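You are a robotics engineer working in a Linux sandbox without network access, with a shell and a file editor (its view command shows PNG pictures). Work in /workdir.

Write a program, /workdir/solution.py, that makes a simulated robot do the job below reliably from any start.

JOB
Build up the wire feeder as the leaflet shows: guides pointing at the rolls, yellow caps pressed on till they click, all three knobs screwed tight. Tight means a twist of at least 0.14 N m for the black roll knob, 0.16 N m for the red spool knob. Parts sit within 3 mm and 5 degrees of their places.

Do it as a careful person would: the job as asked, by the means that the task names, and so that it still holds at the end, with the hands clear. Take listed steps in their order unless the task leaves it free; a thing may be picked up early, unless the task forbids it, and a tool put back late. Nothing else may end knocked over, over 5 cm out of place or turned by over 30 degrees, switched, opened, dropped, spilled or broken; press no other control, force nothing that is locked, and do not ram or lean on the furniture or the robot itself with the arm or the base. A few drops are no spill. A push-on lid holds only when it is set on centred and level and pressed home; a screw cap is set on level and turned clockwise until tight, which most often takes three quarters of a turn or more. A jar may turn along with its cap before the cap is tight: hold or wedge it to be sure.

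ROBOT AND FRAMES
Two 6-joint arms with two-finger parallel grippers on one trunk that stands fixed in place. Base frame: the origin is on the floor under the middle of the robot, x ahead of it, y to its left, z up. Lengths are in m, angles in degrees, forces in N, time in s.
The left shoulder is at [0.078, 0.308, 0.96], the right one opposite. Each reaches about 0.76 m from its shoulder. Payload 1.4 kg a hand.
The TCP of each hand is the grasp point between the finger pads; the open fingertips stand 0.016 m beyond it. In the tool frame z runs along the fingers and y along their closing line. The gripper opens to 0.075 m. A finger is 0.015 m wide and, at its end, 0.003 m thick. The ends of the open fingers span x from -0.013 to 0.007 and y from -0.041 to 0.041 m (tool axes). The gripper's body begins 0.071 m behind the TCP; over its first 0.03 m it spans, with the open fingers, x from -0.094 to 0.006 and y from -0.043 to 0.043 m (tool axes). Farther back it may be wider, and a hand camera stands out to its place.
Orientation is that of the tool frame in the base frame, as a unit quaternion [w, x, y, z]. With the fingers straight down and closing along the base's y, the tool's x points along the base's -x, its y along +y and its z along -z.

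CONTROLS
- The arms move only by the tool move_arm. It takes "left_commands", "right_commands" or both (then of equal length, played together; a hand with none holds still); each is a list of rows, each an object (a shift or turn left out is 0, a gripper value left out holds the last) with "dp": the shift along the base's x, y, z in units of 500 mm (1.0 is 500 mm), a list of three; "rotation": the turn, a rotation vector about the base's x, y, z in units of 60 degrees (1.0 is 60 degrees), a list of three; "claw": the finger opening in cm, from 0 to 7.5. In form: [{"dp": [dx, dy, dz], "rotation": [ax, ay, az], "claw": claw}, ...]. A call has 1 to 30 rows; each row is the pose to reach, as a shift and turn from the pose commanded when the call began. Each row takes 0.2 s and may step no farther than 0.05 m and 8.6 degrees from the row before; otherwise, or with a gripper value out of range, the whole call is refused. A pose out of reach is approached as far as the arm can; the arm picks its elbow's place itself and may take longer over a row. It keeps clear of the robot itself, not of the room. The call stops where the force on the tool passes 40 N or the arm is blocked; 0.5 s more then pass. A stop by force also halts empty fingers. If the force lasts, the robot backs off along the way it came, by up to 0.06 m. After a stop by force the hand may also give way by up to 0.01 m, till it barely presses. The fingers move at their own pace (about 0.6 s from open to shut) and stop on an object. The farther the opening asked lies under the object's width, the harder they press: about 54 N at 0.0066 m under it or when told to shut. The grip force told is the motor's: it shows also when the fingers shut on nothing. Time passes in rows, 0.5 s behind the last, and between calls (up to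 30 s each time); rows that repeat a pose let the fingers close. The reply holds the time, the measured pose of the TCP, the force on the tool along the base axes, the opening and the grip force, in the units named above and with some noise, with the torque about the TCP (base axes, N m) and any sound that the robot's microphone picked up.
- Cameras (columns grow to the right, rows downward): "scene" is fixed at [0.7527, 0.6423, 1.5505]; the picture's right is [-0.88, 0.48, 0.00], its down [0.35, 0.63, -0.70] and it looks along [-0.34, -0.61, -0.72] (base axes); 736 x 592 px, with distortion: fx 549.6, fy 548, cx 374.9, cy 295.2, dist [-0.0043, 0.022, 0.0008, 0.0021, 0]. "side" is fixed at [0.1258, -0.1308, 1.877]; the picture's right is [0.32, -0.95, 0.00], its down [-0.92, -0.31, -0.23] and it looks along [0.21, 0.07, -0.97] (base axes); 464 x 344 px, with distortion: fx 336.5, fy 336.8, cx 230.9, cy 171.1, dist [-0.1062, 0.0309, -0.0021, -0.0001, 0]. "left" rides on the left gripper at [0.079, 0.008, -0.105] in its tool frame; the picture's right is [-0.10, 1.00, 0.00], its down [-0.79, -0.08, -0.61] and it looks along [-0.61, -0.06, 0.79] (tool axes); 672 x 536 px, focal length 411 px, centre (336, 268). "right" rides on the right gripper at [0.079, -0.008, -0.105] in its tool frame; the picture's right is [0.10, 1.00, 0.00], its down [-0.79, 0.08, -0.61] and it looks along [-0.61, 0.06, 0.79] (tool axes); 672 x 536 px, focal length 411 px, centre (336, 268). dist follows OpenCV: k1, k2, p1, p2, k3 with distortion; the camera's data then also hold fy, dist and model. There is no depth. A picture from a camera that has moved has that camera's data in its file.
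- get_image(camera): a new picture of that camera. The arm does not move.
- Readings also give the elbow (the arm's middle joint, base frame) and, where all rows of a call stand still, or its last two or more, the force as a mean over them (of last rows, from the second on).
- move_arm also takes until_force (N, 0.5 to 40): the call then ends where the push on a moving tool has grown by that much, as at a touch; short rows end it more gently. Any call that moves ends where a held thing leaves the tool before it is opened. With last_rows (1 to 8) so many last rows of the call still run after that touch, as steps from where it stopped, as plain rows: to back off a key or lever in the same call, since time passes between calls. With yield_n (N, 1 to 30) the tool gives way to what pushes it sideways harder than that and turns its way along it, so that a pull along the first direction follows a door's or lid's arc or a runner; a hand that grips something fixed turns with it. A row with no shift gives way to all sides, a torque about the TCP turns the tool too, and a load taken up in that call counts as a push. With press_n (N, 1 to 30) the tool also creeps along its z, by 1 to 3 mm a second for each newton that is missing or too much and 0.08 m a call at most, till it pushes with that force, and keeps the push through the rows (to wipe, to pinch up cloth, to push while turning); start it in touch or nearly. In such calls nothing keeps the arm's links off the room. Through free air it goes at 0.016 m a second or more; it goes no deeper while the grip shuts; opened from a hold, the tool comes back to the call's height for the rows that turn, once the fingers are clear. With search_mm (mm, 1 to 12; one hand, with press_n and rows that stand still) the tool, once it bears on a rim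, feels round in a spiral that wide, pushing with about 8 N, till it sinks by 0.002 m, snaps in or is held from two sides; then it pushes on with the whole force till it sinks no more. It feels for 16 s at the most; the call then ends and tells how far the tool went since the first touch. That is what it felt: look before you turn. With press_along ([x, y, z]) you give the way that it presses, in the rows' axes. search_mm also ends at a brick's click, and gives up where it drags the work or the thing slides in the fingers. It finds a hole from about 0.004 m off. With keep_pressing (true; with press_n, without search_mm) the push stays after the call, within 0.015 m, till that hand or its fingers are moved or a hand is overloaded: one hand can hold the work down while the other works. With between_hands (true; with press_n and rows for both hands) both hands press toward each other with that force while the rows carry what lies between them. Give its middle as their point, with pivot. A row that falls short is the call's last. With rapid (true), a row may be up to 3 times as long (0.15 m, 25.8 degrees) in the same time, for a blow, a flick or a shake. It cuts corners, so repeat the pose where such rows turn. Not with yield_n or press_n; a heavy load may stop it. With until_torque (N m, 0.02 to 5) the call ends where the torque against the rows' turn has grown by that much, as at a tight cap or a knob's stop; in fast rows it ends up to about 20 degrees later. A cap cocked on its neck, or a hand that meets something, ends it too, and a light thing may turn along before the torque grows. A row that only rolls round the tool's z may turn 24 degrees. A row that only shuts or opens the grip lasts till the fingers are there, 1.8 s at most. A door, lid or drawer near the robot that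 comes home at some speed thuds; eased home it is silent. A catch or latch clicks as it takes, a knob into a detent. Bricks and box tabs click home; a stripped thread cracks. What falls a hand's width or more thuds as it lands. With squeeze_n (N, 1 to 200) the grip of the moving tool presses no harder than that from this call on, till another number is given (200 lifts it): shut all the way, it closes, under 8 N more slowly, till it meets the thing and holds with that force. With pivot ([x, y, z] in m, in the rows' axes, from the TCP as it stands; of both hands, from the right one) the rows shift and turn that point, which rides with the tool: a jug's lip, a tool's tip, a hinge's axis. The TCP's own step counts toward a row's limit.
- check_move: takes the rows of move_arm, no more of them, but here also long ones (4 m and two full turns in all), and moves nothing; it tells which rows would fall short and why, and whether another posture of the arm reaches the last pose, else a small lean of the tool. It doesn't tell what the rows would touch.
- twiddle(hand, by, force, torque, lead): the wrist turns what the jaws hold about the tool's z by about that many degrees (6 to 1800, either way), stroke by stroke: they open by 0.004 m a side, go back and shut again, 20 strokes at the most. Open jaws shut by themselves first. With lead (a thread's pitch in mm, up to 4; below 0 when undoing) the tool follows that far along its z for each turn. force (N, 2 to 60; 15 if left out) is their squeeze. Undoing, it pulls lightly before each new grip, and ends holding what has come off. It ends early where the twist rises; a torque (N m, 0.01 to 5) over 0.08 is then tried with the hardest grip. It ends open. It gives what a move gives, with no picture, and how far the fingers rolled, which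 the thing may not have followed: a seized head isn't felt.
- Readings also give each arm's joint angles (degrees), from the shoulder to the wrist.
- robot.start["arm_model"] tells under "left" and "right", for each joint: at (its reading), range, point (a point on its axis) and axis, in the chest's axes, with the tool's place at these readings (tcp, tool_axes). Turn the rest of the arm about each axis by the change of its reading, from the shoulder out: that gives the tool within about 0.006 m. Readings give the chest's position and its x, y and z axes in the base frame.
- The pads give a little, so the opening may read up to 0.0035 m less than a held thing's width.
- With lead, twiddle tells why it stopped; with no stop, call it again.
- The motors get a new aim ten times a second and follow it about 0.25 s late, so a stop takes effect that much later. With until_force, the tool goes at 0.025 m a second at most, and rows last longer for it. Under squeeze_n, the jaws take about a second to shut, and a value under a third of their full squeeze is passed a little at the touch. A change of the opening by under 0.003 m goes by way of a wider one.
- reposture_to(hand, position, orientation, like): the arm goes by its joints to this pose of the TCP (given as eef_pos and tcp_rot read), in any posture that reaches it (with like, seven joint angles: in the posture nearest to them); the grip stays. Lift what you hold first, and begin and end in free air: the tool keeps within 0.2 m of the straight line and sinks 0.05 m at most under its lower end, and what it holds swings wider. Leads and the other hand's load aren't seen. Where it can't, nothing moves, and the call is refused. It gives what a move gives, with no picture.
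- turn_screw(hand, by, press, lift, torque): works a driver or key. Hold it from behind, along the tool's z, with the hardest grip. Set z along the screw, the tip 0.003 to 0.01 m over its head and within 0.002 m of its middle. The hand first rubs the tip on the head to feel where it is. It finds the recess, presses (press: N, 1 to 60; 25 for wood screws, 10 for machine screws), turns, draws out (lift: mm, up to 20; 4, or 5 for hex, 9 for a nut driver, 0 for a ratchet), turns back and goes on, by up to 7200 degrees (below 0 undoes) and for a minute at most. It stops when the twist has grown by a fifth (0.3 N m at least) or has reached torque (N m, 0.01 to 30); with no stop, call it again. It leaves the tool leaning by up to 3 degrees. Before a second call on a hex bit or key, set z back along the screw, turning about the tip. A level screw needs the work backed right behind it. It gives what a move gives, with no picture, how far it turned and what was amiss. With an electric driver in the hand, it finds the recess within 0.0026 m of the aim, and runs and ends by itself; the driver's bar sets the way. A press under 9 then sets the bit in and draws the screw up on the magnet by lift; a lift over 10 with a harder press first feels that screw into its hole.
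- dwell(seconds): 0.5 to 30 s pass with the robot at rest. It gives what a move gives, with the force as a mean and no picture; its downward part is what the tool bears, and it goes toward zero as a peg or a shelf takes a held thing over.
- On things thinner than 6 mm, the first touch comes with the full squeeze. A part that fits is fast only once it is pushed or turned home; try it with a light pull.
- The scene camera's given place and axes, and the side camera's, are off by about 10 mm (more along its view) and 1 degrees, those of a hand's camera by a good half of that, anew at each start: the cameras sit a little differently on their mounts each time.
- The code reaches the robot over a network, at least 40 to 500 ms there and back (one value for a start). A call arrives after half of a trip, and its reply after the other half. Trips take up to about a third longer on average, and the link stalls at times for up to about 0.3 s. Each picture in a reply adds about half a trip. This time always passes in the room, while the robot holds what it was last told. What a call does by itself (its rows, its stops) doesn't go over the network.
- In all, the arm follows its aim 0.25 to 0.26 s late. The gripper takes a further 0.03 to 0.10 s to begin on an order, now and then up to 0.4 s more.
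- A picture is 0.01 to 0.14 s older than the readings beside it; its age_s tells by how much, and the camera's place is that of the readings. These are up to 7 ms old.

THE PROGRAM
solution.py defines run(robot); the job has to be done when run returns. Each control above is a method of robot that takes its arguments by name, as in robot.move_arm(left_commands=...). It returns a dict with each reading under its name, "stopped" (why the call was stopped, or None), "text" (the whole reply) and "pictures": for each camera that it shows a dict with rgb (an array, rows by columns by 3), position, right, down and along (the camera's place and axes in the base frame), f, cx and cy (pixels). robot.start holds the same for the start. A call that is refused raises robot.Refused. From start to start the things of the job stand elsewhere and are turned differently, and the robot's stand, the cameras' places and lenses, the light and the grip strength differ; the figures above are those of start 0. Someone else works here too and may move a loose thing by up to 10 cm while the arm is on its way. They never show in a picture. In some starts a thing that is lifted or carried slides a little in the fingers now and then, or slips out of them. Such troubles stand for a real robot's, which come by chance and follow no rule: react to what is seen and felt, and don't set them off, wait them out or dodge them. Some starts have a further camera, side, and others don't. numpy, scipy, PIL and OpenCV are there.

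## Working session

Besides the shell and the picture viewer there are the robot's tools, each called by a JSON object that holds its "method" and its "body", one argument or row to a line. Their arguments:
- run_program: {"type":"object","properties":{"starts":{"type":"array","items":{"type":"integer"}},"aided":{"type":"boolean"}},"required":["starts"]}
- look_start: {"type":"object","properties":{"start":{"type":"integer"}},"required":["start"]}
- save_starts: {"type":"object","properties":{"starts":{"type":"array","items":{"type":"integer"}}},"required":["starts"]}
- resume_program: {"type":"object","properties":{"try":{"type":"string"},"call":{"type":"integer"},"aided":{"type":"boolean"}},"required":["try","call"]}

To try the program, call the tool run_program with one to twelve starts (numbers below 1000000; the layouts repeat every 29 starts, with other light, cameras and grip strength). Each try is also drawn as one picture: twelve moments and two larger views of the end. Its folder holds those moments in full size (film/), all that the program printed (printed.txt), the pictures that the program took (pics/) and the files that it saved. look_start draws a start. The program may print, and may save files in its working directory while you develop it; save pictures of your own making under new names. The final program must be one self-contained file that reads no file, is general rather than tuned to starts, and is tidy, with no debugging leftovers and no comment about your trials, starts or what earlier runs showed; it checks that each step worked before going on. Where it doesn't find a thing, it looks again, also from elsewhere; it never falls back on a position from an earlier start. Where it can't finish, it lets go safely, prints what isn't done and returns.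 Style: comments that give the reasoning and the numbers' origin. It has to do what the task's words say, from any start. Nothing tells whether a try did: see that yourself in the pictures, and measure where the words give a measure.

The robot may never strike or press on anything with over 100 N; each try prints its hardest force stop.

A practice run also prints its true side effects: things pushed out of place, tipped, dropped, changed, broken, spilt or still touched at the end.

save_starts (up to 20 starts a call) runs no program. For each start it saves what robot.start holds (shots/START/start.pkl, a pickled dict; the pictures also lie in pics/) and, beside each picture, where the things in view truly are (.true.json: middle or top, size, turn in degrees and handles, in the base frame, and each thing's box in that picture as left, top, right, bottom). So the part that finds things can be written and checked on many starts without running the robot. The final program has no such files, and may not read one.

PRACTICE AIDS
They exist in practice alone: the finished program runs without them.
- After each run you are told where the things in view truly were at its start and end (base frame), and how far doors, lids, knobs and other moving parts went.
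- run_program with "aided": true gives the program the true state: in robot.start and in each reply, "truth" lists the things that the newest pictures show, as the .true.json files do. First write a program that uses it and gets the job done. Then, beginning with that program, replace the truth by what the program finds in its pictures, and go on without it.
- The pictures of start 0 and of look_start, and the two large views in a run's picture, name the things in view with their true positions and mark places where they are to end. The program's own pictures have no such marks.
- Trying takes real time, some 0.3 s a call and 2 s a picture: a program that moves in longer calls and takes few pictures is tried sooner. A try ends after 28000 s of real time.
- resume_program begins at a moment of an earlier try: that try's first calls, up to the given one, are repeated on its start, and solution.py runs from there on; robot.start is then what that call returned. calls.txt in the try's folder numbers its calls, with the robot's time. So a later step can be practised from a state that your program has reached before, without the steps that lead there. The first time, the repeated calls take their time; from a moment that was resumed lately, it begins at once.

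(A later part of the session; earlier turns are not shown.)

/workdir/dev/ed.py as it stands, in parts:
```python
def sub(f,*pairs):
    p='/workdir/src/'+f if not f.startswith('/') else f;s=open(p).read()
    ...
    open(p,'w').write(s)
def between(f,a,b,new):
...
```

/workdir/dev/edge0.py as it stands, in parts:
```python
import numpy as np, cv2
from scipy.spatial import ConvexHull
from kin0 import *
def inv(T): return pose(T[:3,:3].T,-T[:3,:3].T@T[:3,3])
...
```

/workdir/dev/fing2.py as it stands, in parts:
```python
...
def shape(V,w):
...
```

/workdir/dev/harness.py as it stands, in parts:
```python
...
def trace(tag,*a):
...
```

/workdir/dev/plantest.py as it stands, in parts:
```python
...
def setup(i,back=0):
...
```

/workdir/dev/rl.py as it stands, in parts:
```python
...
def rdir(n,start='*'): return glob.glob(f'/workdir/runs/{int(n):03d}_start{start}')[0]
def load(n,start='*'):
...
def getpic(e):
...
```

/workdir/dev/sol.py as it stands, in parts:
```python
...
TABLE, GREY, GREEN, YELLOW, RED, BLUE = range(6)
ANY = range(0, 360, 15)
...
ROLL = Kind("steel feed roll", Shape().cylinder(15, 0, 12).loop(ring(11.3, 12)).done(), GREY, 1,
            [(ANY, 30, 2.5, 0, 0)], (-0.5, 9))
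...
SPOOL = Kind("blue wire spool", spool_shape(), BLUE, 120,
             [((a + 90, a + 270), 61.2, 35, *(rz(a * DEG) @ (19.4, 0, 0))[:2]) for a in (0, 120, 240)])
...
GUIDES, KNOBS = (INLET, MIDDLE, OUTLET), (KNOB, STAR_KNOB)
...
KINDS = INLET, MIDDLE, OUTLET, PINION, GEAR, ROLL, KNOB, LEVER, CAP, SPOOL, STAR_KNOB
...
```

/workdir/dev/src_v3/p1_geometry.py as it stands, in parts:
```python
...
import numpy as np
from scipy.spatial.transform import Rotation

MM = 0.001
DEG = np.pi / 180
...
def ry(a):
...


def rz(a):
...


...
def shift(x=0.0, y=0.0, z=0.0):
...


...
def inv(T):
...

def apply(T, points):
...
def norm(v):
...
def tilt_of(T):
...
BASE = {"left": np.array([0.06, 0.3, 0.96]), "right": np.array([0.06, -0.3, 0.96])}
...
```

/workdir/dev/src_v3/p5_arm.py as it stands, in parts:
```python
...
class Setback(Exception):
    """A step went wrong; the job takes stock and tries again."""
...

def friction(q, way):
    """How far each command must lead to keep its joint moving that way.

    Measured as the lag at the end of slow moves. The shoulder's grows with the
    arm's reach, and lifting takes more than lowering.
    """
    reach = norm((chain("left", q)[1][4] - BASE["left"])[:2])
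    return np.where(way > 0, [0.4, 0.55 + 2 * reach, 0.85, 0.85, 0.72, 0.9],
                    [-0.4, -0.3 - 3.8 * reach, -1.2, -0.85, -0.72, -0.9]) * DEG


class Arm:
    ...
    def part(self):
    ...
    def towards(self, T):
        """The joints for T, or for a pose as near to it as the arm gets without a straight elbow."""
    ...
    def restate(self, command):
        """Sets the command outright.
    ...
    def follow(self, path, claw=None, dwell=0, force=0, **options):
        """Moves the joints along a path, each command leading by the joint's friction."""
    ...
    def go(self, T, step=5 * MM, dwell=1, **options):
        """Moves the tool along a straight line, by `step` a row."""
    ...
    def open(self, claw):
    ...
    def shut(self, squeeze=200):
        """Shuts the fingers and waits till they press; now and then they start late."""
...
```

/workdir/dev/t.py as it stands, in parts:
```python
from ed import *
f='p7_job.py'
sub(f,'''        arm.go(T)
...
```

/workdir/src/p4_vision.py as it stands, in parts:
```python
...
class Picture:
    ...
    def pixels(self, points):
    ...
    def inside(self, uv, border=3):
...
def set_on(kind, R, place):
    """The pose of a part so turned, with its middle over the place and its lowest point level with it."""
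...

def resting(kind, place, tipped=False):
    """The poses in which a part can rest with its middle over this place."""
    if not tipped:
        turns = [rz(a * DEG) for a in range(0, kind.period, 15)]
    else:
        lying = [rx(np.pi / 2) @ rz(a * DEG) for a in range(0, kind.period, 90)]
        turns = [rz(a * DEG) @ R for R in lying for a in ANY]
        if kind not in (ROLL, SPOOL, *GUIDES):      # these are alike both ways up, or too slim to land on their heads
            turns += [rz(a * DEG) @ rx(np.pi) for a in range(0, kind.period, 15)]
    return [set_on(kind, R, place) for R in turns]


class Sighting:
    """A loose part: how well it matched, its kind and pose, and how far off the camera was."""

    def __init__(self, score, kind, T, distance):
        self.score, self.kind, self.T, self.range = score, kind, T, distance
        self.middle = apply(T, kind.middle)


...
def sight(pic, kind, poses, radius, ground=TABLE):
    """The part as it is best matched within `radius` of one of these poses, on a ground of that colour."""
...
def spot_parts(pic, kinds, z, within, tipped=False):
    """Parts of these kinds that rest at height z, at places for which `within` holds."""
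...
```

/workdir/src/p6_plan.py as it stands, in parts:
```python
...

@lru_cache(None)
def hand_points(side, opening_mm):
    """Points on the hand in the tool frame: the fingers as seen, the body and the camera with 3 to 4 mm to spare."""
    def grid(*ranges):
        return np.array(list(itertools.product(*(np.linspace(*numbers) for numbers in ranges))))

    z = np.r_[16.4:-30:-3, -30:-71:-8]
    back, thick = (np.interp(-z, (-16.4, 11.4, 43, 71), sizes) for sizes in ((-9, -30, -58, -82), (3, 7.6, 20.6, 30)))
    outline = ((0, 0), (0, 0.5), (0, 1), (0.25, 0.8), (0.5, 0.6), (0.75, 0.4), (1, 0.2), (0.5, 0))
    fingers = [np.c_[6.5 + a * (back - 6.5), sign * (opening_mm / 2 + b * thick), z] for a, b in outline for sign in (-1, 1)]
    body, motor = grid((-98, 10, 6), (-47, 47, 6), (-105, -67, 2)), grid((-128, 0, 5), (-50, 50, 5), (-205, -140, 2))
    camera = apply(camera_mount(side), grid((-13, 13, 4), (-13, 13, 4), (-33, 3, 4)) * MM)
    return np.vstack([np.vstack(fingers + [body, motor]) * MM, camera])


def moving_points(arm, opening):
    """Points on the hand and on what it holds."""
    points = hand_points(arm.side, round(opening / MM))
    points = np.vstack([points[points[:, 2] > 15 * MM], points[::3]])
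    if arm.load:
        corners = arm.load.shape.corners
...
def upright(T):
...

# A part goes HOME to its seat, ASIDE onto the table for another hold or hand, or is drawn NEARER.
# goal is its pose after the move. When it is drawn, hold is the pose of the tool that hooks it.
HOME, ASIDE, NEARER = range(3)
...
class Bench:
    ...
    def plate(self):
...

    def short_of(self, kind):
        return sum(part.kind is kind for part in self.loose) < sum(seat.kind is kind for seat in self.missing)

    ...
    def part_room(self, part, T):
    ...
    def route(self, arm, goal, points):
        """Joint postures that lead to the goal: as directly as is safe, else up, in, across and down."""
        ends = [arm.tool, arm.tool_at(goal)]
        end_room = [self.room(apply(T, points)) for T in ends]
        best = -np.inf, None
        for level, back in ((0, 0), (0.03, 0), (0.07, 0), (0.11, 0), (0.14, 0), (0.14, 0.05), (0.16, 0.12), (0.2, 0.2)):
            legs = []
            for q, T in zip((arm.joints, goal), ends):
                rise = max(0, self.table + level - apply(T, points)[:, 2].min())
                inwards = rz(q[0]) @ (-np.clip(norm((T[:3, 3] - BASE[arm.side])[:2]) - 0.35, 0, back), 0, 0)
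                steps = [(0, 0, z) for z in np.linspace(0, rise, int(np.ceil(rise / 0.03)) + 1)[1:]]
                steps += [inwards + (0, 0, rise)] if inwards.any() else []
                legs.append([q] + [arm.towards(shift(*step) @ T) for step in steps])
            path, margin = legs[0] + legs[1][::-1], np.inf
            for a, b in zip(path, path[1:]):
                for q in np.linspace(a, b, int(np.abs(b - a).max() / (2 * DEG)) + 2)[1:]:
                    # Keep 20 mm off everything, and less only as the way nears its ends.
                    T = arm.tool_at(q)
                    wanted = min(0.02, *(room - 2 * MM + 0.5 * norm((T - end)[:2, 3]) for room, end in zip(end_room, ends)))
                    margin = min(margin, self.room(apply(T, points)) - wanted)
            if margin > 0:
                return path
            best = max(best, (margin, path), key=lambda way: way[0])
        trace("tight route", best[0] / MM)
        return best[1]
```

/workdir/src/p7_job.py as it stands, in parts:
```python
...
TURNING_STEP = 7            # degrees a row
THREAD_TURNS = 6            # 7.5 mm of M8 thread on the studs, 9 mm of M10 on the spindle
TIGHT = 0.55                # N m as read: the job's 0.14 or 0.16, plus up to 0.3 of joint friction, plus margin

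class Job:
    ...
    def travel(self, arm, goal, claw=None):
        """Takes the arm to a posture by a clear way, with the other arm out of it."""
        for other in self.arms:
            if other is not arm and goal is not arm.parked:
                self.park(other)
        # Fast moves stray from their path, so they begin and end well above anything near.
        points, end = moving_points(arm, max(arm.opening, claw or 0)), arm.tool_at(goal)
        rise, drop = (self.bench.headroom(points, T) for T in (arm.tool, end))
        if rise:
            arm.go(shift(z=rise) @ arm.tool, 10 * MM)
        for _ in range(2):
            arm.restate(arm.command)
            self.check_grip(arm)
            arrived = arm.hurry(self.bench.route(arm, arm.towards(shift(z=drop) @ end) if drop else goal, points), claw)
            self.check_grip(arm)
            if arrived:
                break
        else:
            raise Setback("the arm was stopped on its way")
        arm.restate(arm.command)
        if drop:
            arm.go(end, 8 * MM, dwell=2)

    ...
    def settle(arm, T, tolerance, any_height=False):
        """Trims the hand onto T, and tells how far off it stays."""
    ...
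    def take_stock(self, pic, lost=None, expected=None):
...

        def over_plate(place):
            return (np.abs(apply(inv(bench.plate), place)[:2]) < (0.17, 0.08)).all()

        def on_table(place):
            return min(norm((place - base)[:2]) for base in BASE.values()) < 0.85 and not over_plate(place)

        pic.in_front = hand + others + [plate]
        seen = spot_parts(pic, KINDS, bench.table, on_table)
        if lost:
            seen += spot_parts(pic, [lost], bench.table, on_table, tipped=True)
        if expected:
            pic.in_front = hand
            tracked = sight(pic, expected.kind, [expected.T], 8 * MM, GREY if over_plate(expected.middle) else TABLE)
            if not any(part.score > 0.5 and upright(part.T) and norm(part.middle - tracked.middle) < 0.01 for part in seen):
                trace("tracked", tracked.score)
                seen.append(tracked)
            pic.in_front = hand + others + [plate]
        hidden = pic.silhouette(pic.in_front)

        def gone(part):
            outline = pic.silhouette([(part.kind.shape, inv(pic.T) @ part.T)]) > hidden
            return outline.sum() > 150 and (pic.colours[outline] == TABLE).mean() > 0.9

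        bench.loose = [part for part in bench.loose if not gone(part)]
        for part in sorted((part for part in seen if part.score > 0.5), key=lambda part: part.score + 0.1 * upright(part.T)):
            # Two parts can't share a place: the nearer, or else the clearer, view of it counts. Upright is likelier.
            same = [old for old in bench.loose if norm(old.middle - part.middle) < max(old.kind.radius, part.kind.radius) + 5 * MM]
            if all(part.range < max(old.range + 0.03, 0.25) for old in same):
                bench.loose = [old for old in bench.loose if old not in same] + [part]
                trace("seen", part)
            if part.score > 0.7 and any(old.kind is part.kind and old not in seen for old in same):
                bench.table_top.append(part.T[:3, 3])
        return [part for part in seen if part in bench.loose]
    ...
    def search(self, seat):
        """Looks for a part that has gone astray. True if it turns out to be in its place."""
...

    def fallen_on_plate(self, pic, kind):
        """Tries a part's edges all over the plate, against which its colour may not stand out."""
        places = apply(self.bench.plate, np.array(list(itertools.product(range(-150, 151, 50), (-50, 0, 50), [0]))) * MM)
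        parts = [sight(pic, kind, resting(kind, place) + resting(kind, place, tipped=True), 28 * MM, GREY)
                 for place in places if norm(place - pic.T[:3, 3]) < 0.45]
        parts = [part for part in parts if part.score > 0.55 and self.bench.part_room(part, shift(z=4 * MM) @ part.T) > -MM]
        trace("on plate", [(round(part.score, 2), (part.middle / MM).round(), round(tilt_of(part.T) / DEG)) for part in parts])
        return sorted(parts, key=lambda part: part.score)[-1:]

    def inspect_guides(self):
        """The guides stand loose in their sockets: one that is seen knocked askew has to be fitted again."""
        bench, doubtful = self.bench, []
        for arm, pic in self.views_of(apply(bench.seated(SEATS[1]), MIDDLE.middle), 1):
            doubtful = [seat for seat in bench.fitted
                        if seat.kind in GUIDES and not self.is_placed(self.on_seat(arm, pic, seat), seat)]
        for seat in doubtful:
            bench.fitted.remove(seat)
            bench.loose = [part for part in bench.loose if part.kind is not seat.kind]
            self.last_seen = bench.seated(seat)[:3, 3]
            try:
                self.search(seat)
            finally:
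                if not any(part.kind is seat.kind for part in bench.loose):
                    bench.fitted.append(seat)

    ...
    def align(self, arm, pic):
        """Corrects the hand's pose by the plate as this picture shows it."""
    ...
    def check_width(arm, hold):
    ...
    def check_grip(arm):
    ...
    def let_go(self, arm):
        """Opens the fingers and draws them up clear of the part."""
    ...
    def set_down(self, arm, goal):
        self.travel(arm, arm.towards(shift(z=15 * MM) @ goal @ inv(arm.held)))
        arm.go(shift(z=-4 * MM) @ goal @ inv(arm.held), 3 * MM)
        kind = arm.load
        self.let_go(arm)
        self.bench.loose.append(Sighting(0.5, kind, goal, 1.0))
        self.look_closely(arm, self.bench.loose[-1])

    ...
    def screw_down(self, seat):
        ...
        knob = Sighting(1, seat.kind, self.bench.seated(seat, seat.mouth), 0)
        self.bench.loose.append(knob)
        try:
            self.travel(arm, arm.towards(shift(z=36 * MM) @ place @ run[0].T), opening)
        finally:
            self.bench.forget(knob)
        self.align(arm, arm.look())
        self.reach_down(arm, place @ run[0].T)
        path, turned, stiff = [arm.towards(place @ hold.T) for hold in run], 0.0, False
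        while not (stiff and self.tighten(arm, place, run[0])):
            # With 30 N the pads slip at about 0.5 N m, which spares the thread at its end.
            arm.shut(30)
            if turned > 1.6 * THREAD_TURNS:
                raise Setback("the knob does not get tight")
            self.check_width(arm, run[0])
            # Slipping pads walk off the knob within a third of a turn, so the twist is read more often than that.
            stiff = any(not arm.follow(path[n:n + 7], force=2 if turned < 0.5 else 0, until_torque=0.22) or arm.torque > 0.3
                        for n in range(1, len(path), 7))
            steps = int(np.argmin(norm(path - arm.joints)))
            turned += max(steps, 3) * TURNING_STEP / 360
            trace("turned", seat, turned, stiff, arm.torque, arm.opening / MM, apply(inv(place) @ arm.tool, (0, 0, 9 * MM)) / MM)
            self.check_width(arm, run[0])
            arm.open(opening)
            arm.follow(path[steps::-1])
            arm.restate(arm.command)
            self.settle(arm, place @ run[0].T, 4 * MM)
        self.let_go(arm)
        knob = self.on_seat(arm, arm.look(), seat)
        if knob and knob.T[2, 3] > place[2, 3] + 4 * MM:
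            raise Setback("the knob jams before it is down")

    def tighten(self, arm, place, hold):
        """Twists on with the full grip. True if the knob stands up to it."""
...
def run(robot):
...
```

View /workdir/v/p.png

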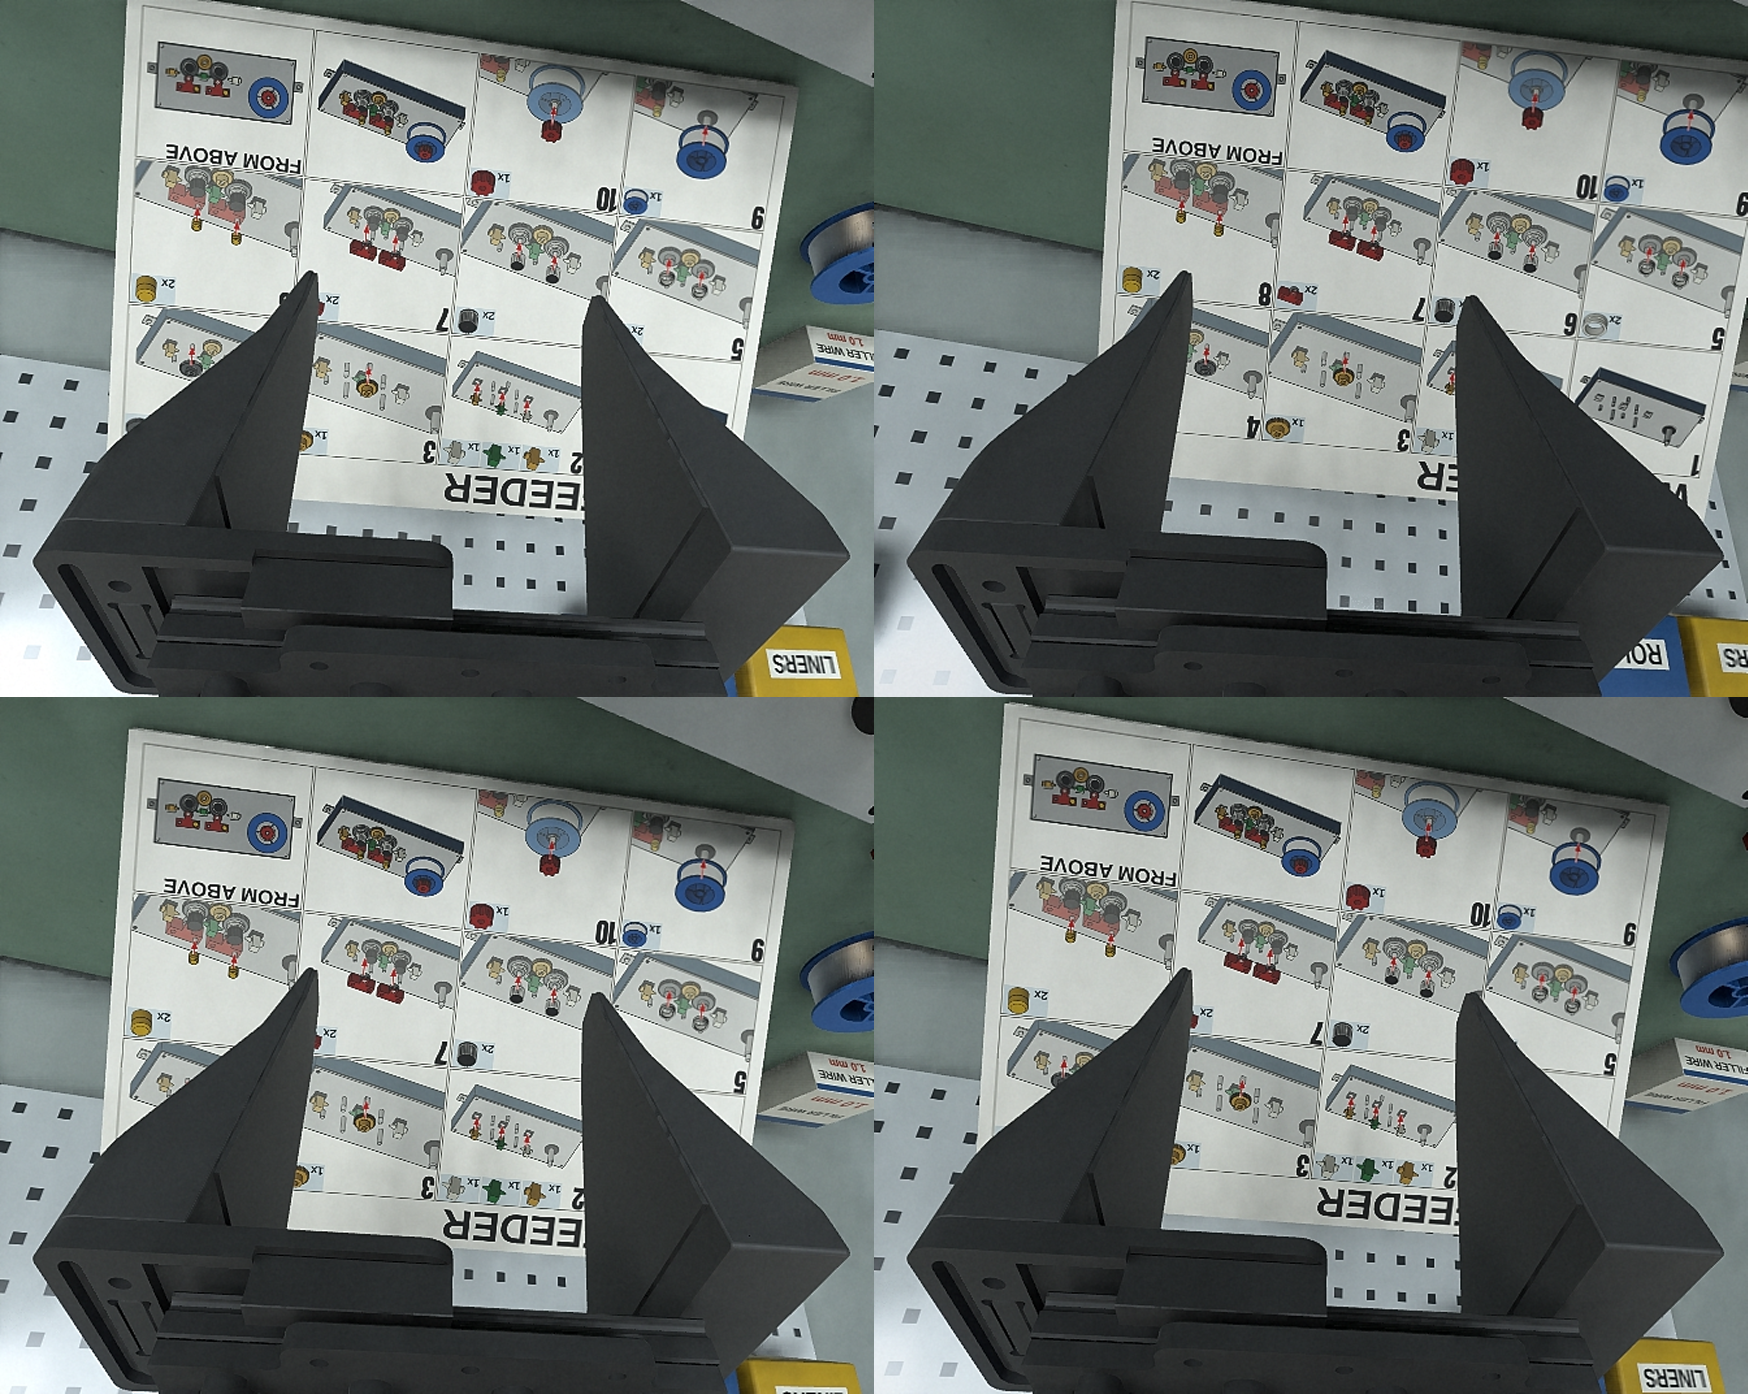

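```bash
cd /workdir/dev; python - <<'E'
from ed import *
sub('p1_geometry.py','from scipy.spatial.transform','from scipy.spatial import ConvexHull\nfrom scipy.spatial.transform')
between('p4_vision.py','def resting(kind','class Sighting','''@lru_cache(None)
def falls(kind):
    """The ways a part can have tipped over: onto each face of its hull above which its middle stays."""
    faces, turns = ConvexHull(kind.shape.corners).equations, {}
    for face in faces:
        foot = np.r_[kind.middle - (face @ np.r_[kind.middle, 1]) * face[:3], 1]
        tilt, side = np.arccos(np.clip(-face[2], -1, 1)), np.arctan2(face[1], face[0])
        # Rolls and spool are alike both ways up, and the guides are too slim to land on their heads.
        if (faces @ foot).max() < 1e-6 and 15 < tilt / DEG < (175 if kind in (ROLL, SPOOL, *GUIDES) else 181):
            turns[round(tilt / (10 * DEG)), round(side / (90 * DEG)) % 4 * (kind.period >= 180)] = ry(tilt) @ rz(-side)
    return list(turns.values())


def resting(kind, place, tipped=False):
    """The poses in which a part can rest with its middle over this place."""
    turns = itertools.product(ANY, falls(kind)) if tipped else itertools.product(range(0, kind.period, 15), [np.eye(3)])
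    return [set_on(kind, rz(heading * DEG) @ R, place) for heading, R in turns]


''')
between('p7_job.py','    def fallen_on_plate','    def inspect_guides','''    def fallen_on_plate(self, pic, kind):
        """Seeks a part on the plate. A grey one doesn't stand out there, so its edges are tried all over."""
        bench, parts = self.bench, []
        places = apply(bench.plate, np.array(list(itertools.product(range(-150, 151, 30), range(-60, 61, 30), [0]))) * MM)
        for tipped in (False, True):
            if kind.colour == GREY:
                parts += [sight(pic, kind, resting(kind, place, tipped), 17 * MM, GREY) for place in places
                          if pic.inside(pic.pixels(apply(inv(pic.T), place)))]
            else:
                parts += spot_parts(pic, [kind], bench.plate[2, 3], bench.over_plate, tipped)
        parts = [part for part in parts if part.score > 0.55 and bench.part_room(part, shift(z=4 * MM) @ part.T) > -MM]
        trace("on plate", [(round(part.score, 2), (part.middle / MM).round(), round(tilt_of(part.T) / DEG)) for part in parts])
        return sorted(parts, key=likelihood)[-1:]

''')
sub('p7_job.py','''        def over_plate(place):
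            return (np.abs(apply(inv(bench.plate), place)[:2]) < (0.17, 0.08)).all()

''','','and not over_plate(place)','and not bench.over_plate(place)','GREY if over_plate(','GREY if bench.over_plate(',
'key=lambda part: part.score + 0.1 * upright(part.T)):','key=likelihood):',
'''        for _ in range(2):
            arm.go(T)
            self.check_grip(arm)
''','''        for more in (0, 10 * MM, 20 * MM):      # the stretched arm sags under the spool
            arm.go(shift(z=more) @ T)
            self.check_grip(arm)
''')
between('p7_job.py','        path, turned, stiff = ','        self.let_go(arm)\n        knob = self.on_seat','''        path, turned, stiff = [arm.towards(place @ hold.T) for hold in run], 0.0, False
        while not (stiff and self.tighten(arm, place, run[0])):
            # With 30 N the pads slip at 0.3 to 0.7 N m, which spares the thread at its end.
            arm.shut(30)
            if turned > 1.6 * THREAD_TURNS:
                raise Setback("the knob does not get tight")
            self.check_width(arm, run[0])
            # Slipping pads walk off the knob within a third of a turn, so the twist is read more often than that.
            stiff = any(not arm.follow(paced(path[n:n + 8]), force=2 if turned < 0.5 else 0) or arm.torque > STIFF
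                        for n in range(0, len(path) - 1, 7))
            steps = int(np.argmin(norm(path - arm.joints)))
            turned += max(steps, 3) * TURNING_STEP / 360
            trace("turned", seat, turned, stiff, arm.torque, arm.opening / MM, apply(inv(place) @ arm.tool, (0, 0, 9 * MM)) / MM)
            self.check_width(arm, run[0])
            arm.open(opening)
            arm.follow(paced([arm.joints, *path[steps::-1]]))
            arm.restate(arm.command)
            if self.settle(arm, place @ run[0].T, 4 * MM) > 8 * MM:
                raise Setback("the fingers do not get round the part")
''')
sub('p7_job.py','''TIGHT = 0.55 ''','''STIFF = 0.19                # N m as read: a knob that runs free shows up to 0.14, one at its end 0.2 or more
TIGHT = 0.55 ''')
sub('p5_arm.py','''def friction(q, way):''','''def paced(path):
    """The way on from a path's first posture, at no more than 3 degrees a row for the heavy joints, which would lag."""
    return np.vstack([np.linspace(a, b, int(np.abs(b - a)[:3].max() / (3 * DEG)) + 2)[1:] for a, b in zip(path, path[1:])])


def friction(q, way):''')
sub('p6_plan.py','''    def short_of(self''','''    def over_plate(self, place):
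        return (np.abs(apply(inv(self.plate), place)[:2]) < (0.17, 0.08)).all()

    def short_of(self''','''# A part goes HOME''','''def likelihood(part):
    """Ranks rival sightings of one thing: a part is likelier to stand upright."""
    return part.score + 0.1 * upright(part.T)


# A part goes HOME''',
'''                inwards = rz(q[0]) @ (-np.clip(norm((T[:3, 3] - BASE[arm.side])[:2]) - 0.35, 0, back), 0, 0)
                steps = [(0, 0, z) for z in np.linspace(0, rise, int(np.ceil(rise / 0.03)) + 1)[1:]]
''','''                reach = norm((T[:3, 3] - BASE[arm.side])[:2])
                inwards = rz(q[0]) @ (-np.clip(reach - 0.35, 0, back), 0, 0)
                up = rz(q[0]) @ (0.7 * (reach < 0.2 and T[2, 3] < 0.9), 0, 1)       # slanting, from beside the beam
                steps = [z * up for z in np.linspace(0, rise, int(np.ceil(rise / 0.03)) + 1)[1:]]
''')
E
python build.py harness.py e7.py; cat > op.py <<'E'
from plantest import *
import re
for k in KINDS: print(k.name,[(round(tilt_of(R)/DEG),round(np.arctan2(-R[2,1],-R[2,0])/DEG)) for R in falls(k)])
for st in(1,3,5,8):
    L,P=load(21,st);job=setup(st);b=job.bench;b.loose=[];cnt=0
    for l in open(rdir(21,st)+'/out.txt'):
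        if m:=re.match(r'DROP (.*) \(',l): kind=K[m[1]];cnt=0
        if m:=re.search(r' done (.*) \(',l): b.fitted.append([s for s in b.missing if s.kind.name==m[1]][0])
        if (m:=re.match(r'\d+s c\d+ p(\d+) on plate',l)) and cnt<4:
            cnt+=1;e=P[int(m[1])];p=getpic(e);job.calibration.plate=e['plate'];arm=job.arms[e['side']=='right'];job.align(arm,p);t=time.time()
            r=job.fallen_on_plate(p,kind);tr=[(x['centre'],x['tilt'],bool(p.inside(p.pixels(apply(inv(p.T),x['centre']))))) for x in e['o']['truth'] if x['name']==kind.name and x['centre'][2]>.78]
            print(st,m[1],kind.name,tr,[(round(float(x.score),2),x.middle.round(3).tolist(),round(tilt_of(x.T)/DEG)) for x in r],f'{time.time()-t:.0f}s',flush=True)
E
timeout 570 python op.py
```

```text
white inlet guide [(46, 0), (54, 172), (120, 180), (126, 0), (113, 163), (90, -90), (90, 90), (90, 180)]
green middle guide [(126, 180), (46, -180), (46, 0), (126, 0), (90, -90), (90, 90)]
brass outlet guide [(46, 0), (54, 172), (120, 180), (126, 0), (113, 163), (90, -90), (90, 90), (90, 180)]
brass pinion [(125, 73), (180, 180)]
grey drive gear [(180, 180)]
steel feed roll [(90, 84)]
black roll knob [(90, 84), (180, 180)]
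red pressure arm [(90, -47), (90, 0), (90, 180), (90, 90), (180, -180)]
yellow pivot cap [(90, 141), (180, 180)]
blue wire spool [(90, 152)]
red spool knob [(96, -96), (180, 180)]
1 49 white inlet guide [([0.481, 0.0, 0.798], 0, True)] [(0.55, [0.48, 0.001, 0.795], 1)] 14s
1 50 white inlet guide [([0.481, 0.0, 0.798], 0, True)] [(0.58, [0.48, 0.001, 0.797], 1)] 15s
1 75 brass pinion [([0.417, 0.024, 0.792], 0, True)] [(0.76, [0.417, 0.023, 0.79], 1)] 0s
1 100 grey drive gear [([0.407, 0.017, 0.792], 0, True)] [(0.63, [0.407, 0.015, 0.791], 1)] 5s
1 101 grey drive gear [([0.407, 0.017, 0.792], 0, True)] [(0.61, [0.407, 0.015, 0.79], 0)] 6s
1 125 steel feed roll [([0.492, -0.193, 0.788], 0, False)] [] 3s
1 126 steel feed roll [([0.492, -0.193, 0.788], 0, False)] [] 3s
1 127 steel feed roll [([0.492, -0.193, 0.788], 0, True)] [] 5s
1 128 steel feed roll [([0.492, -0.193, 0.788], 0, True)] [(0.57, [0.468, -0.214, 0.796], 92)] 6s
3 51 green middle guide [([0.401, -0.122, 0.798], 0, False)] [] 0s
3 52 green middle guide [([0.401, -0.122, 0.798], 0, False)] [] 0s
3 53 green middle guide [([0.401, -0.122, 0.798], 0, True)] [] 0s
3 54 green middle guide [([0.401, -0.122, 0.798], 0, False)] [] 0s
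3 208 grey drive gear [([0.471, -0.043, 0.792], 0, True)] [(0.67, [0.471, -0.043, 0.79], 0)] 4s
3 231 grey drive gear [([0.439, -0.052, 0.792], 180, True)] [(0.64, [0.439, -0.052, 0.79], 180)] 5s
3 293 red pressure arm [([0.41, -0.239, 0.806], 73, False)] [] 0s
3 294 red pressure arm [([0.41, -0.239, 0.806], 73, True)] [] 0s
3 295 red pressure arm [([0.41, -0.239, 0.806], 73, True)] [] 0s
3 296 red pressure arm [([0.41, -0.239, 0.806], 73, True)] [] 1s
3 323 yellow pivot cap [] [] 0s
3 324 yellow pivot cap [] [] 0s
3 325 yellow pivot cap [] [] 0s
3 326 yellow pivot cap [] [] 0s
5 49 grey drive gear [([0.443, 0.012, 0.792], 0, True)] [] 4s
5 50 grey drive gear [([0.443, 0.012, 0.792], 0, True)] [(0.65, [0.443, 0.009, 0.791], 1)] 5s
5 76 steel feed roll [([0.437, -0.023, 0.788], 0, False)] [] 2s
5 77 steel feed roll [([0.437, -0.023, 0.788], 0, True)] [] 3s
5 105 brass outlet guide [([0.522, -0.198, 0.798], 0, False)] [] 0s
5 106 brass outlet guide [([0.522, -0.198, 0.798], 0, False)] [] 0s
5 107 brass outlet guide [([0.522, -0.198, 0.798], 0, True)] [(0.66, [0.522, -0.202, 0.796], 0)] 0s
5 108 brass outlet guide [([0.522, -0.198, 0.798], 0, True)] [(0.8, [0.522, -0.201, 0.795], 0)] 0s
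8 49 grey drive gear [([0.556, 0.108, 0.792], 0, True)] [(0.62, [0.556, 0.109, 0.789], 0)] 5s
8 74 steel feed roll [([0.479, 0.155, 0.788], 0, True)] [(0.6, [0.479, 0.156, 0.785], 0)] 3s
8 98 red pressure arm [([0.47, 0.153, 0.794], 0, True)] [(0.89, [0.481, 0.154, 0.792], 0)] 0s
8 123 black roll knob [([0.488, 0.205, 0.795], 90, True)] [(0.66, [0.488, 0.204, 0.794], 90)] 4s
```

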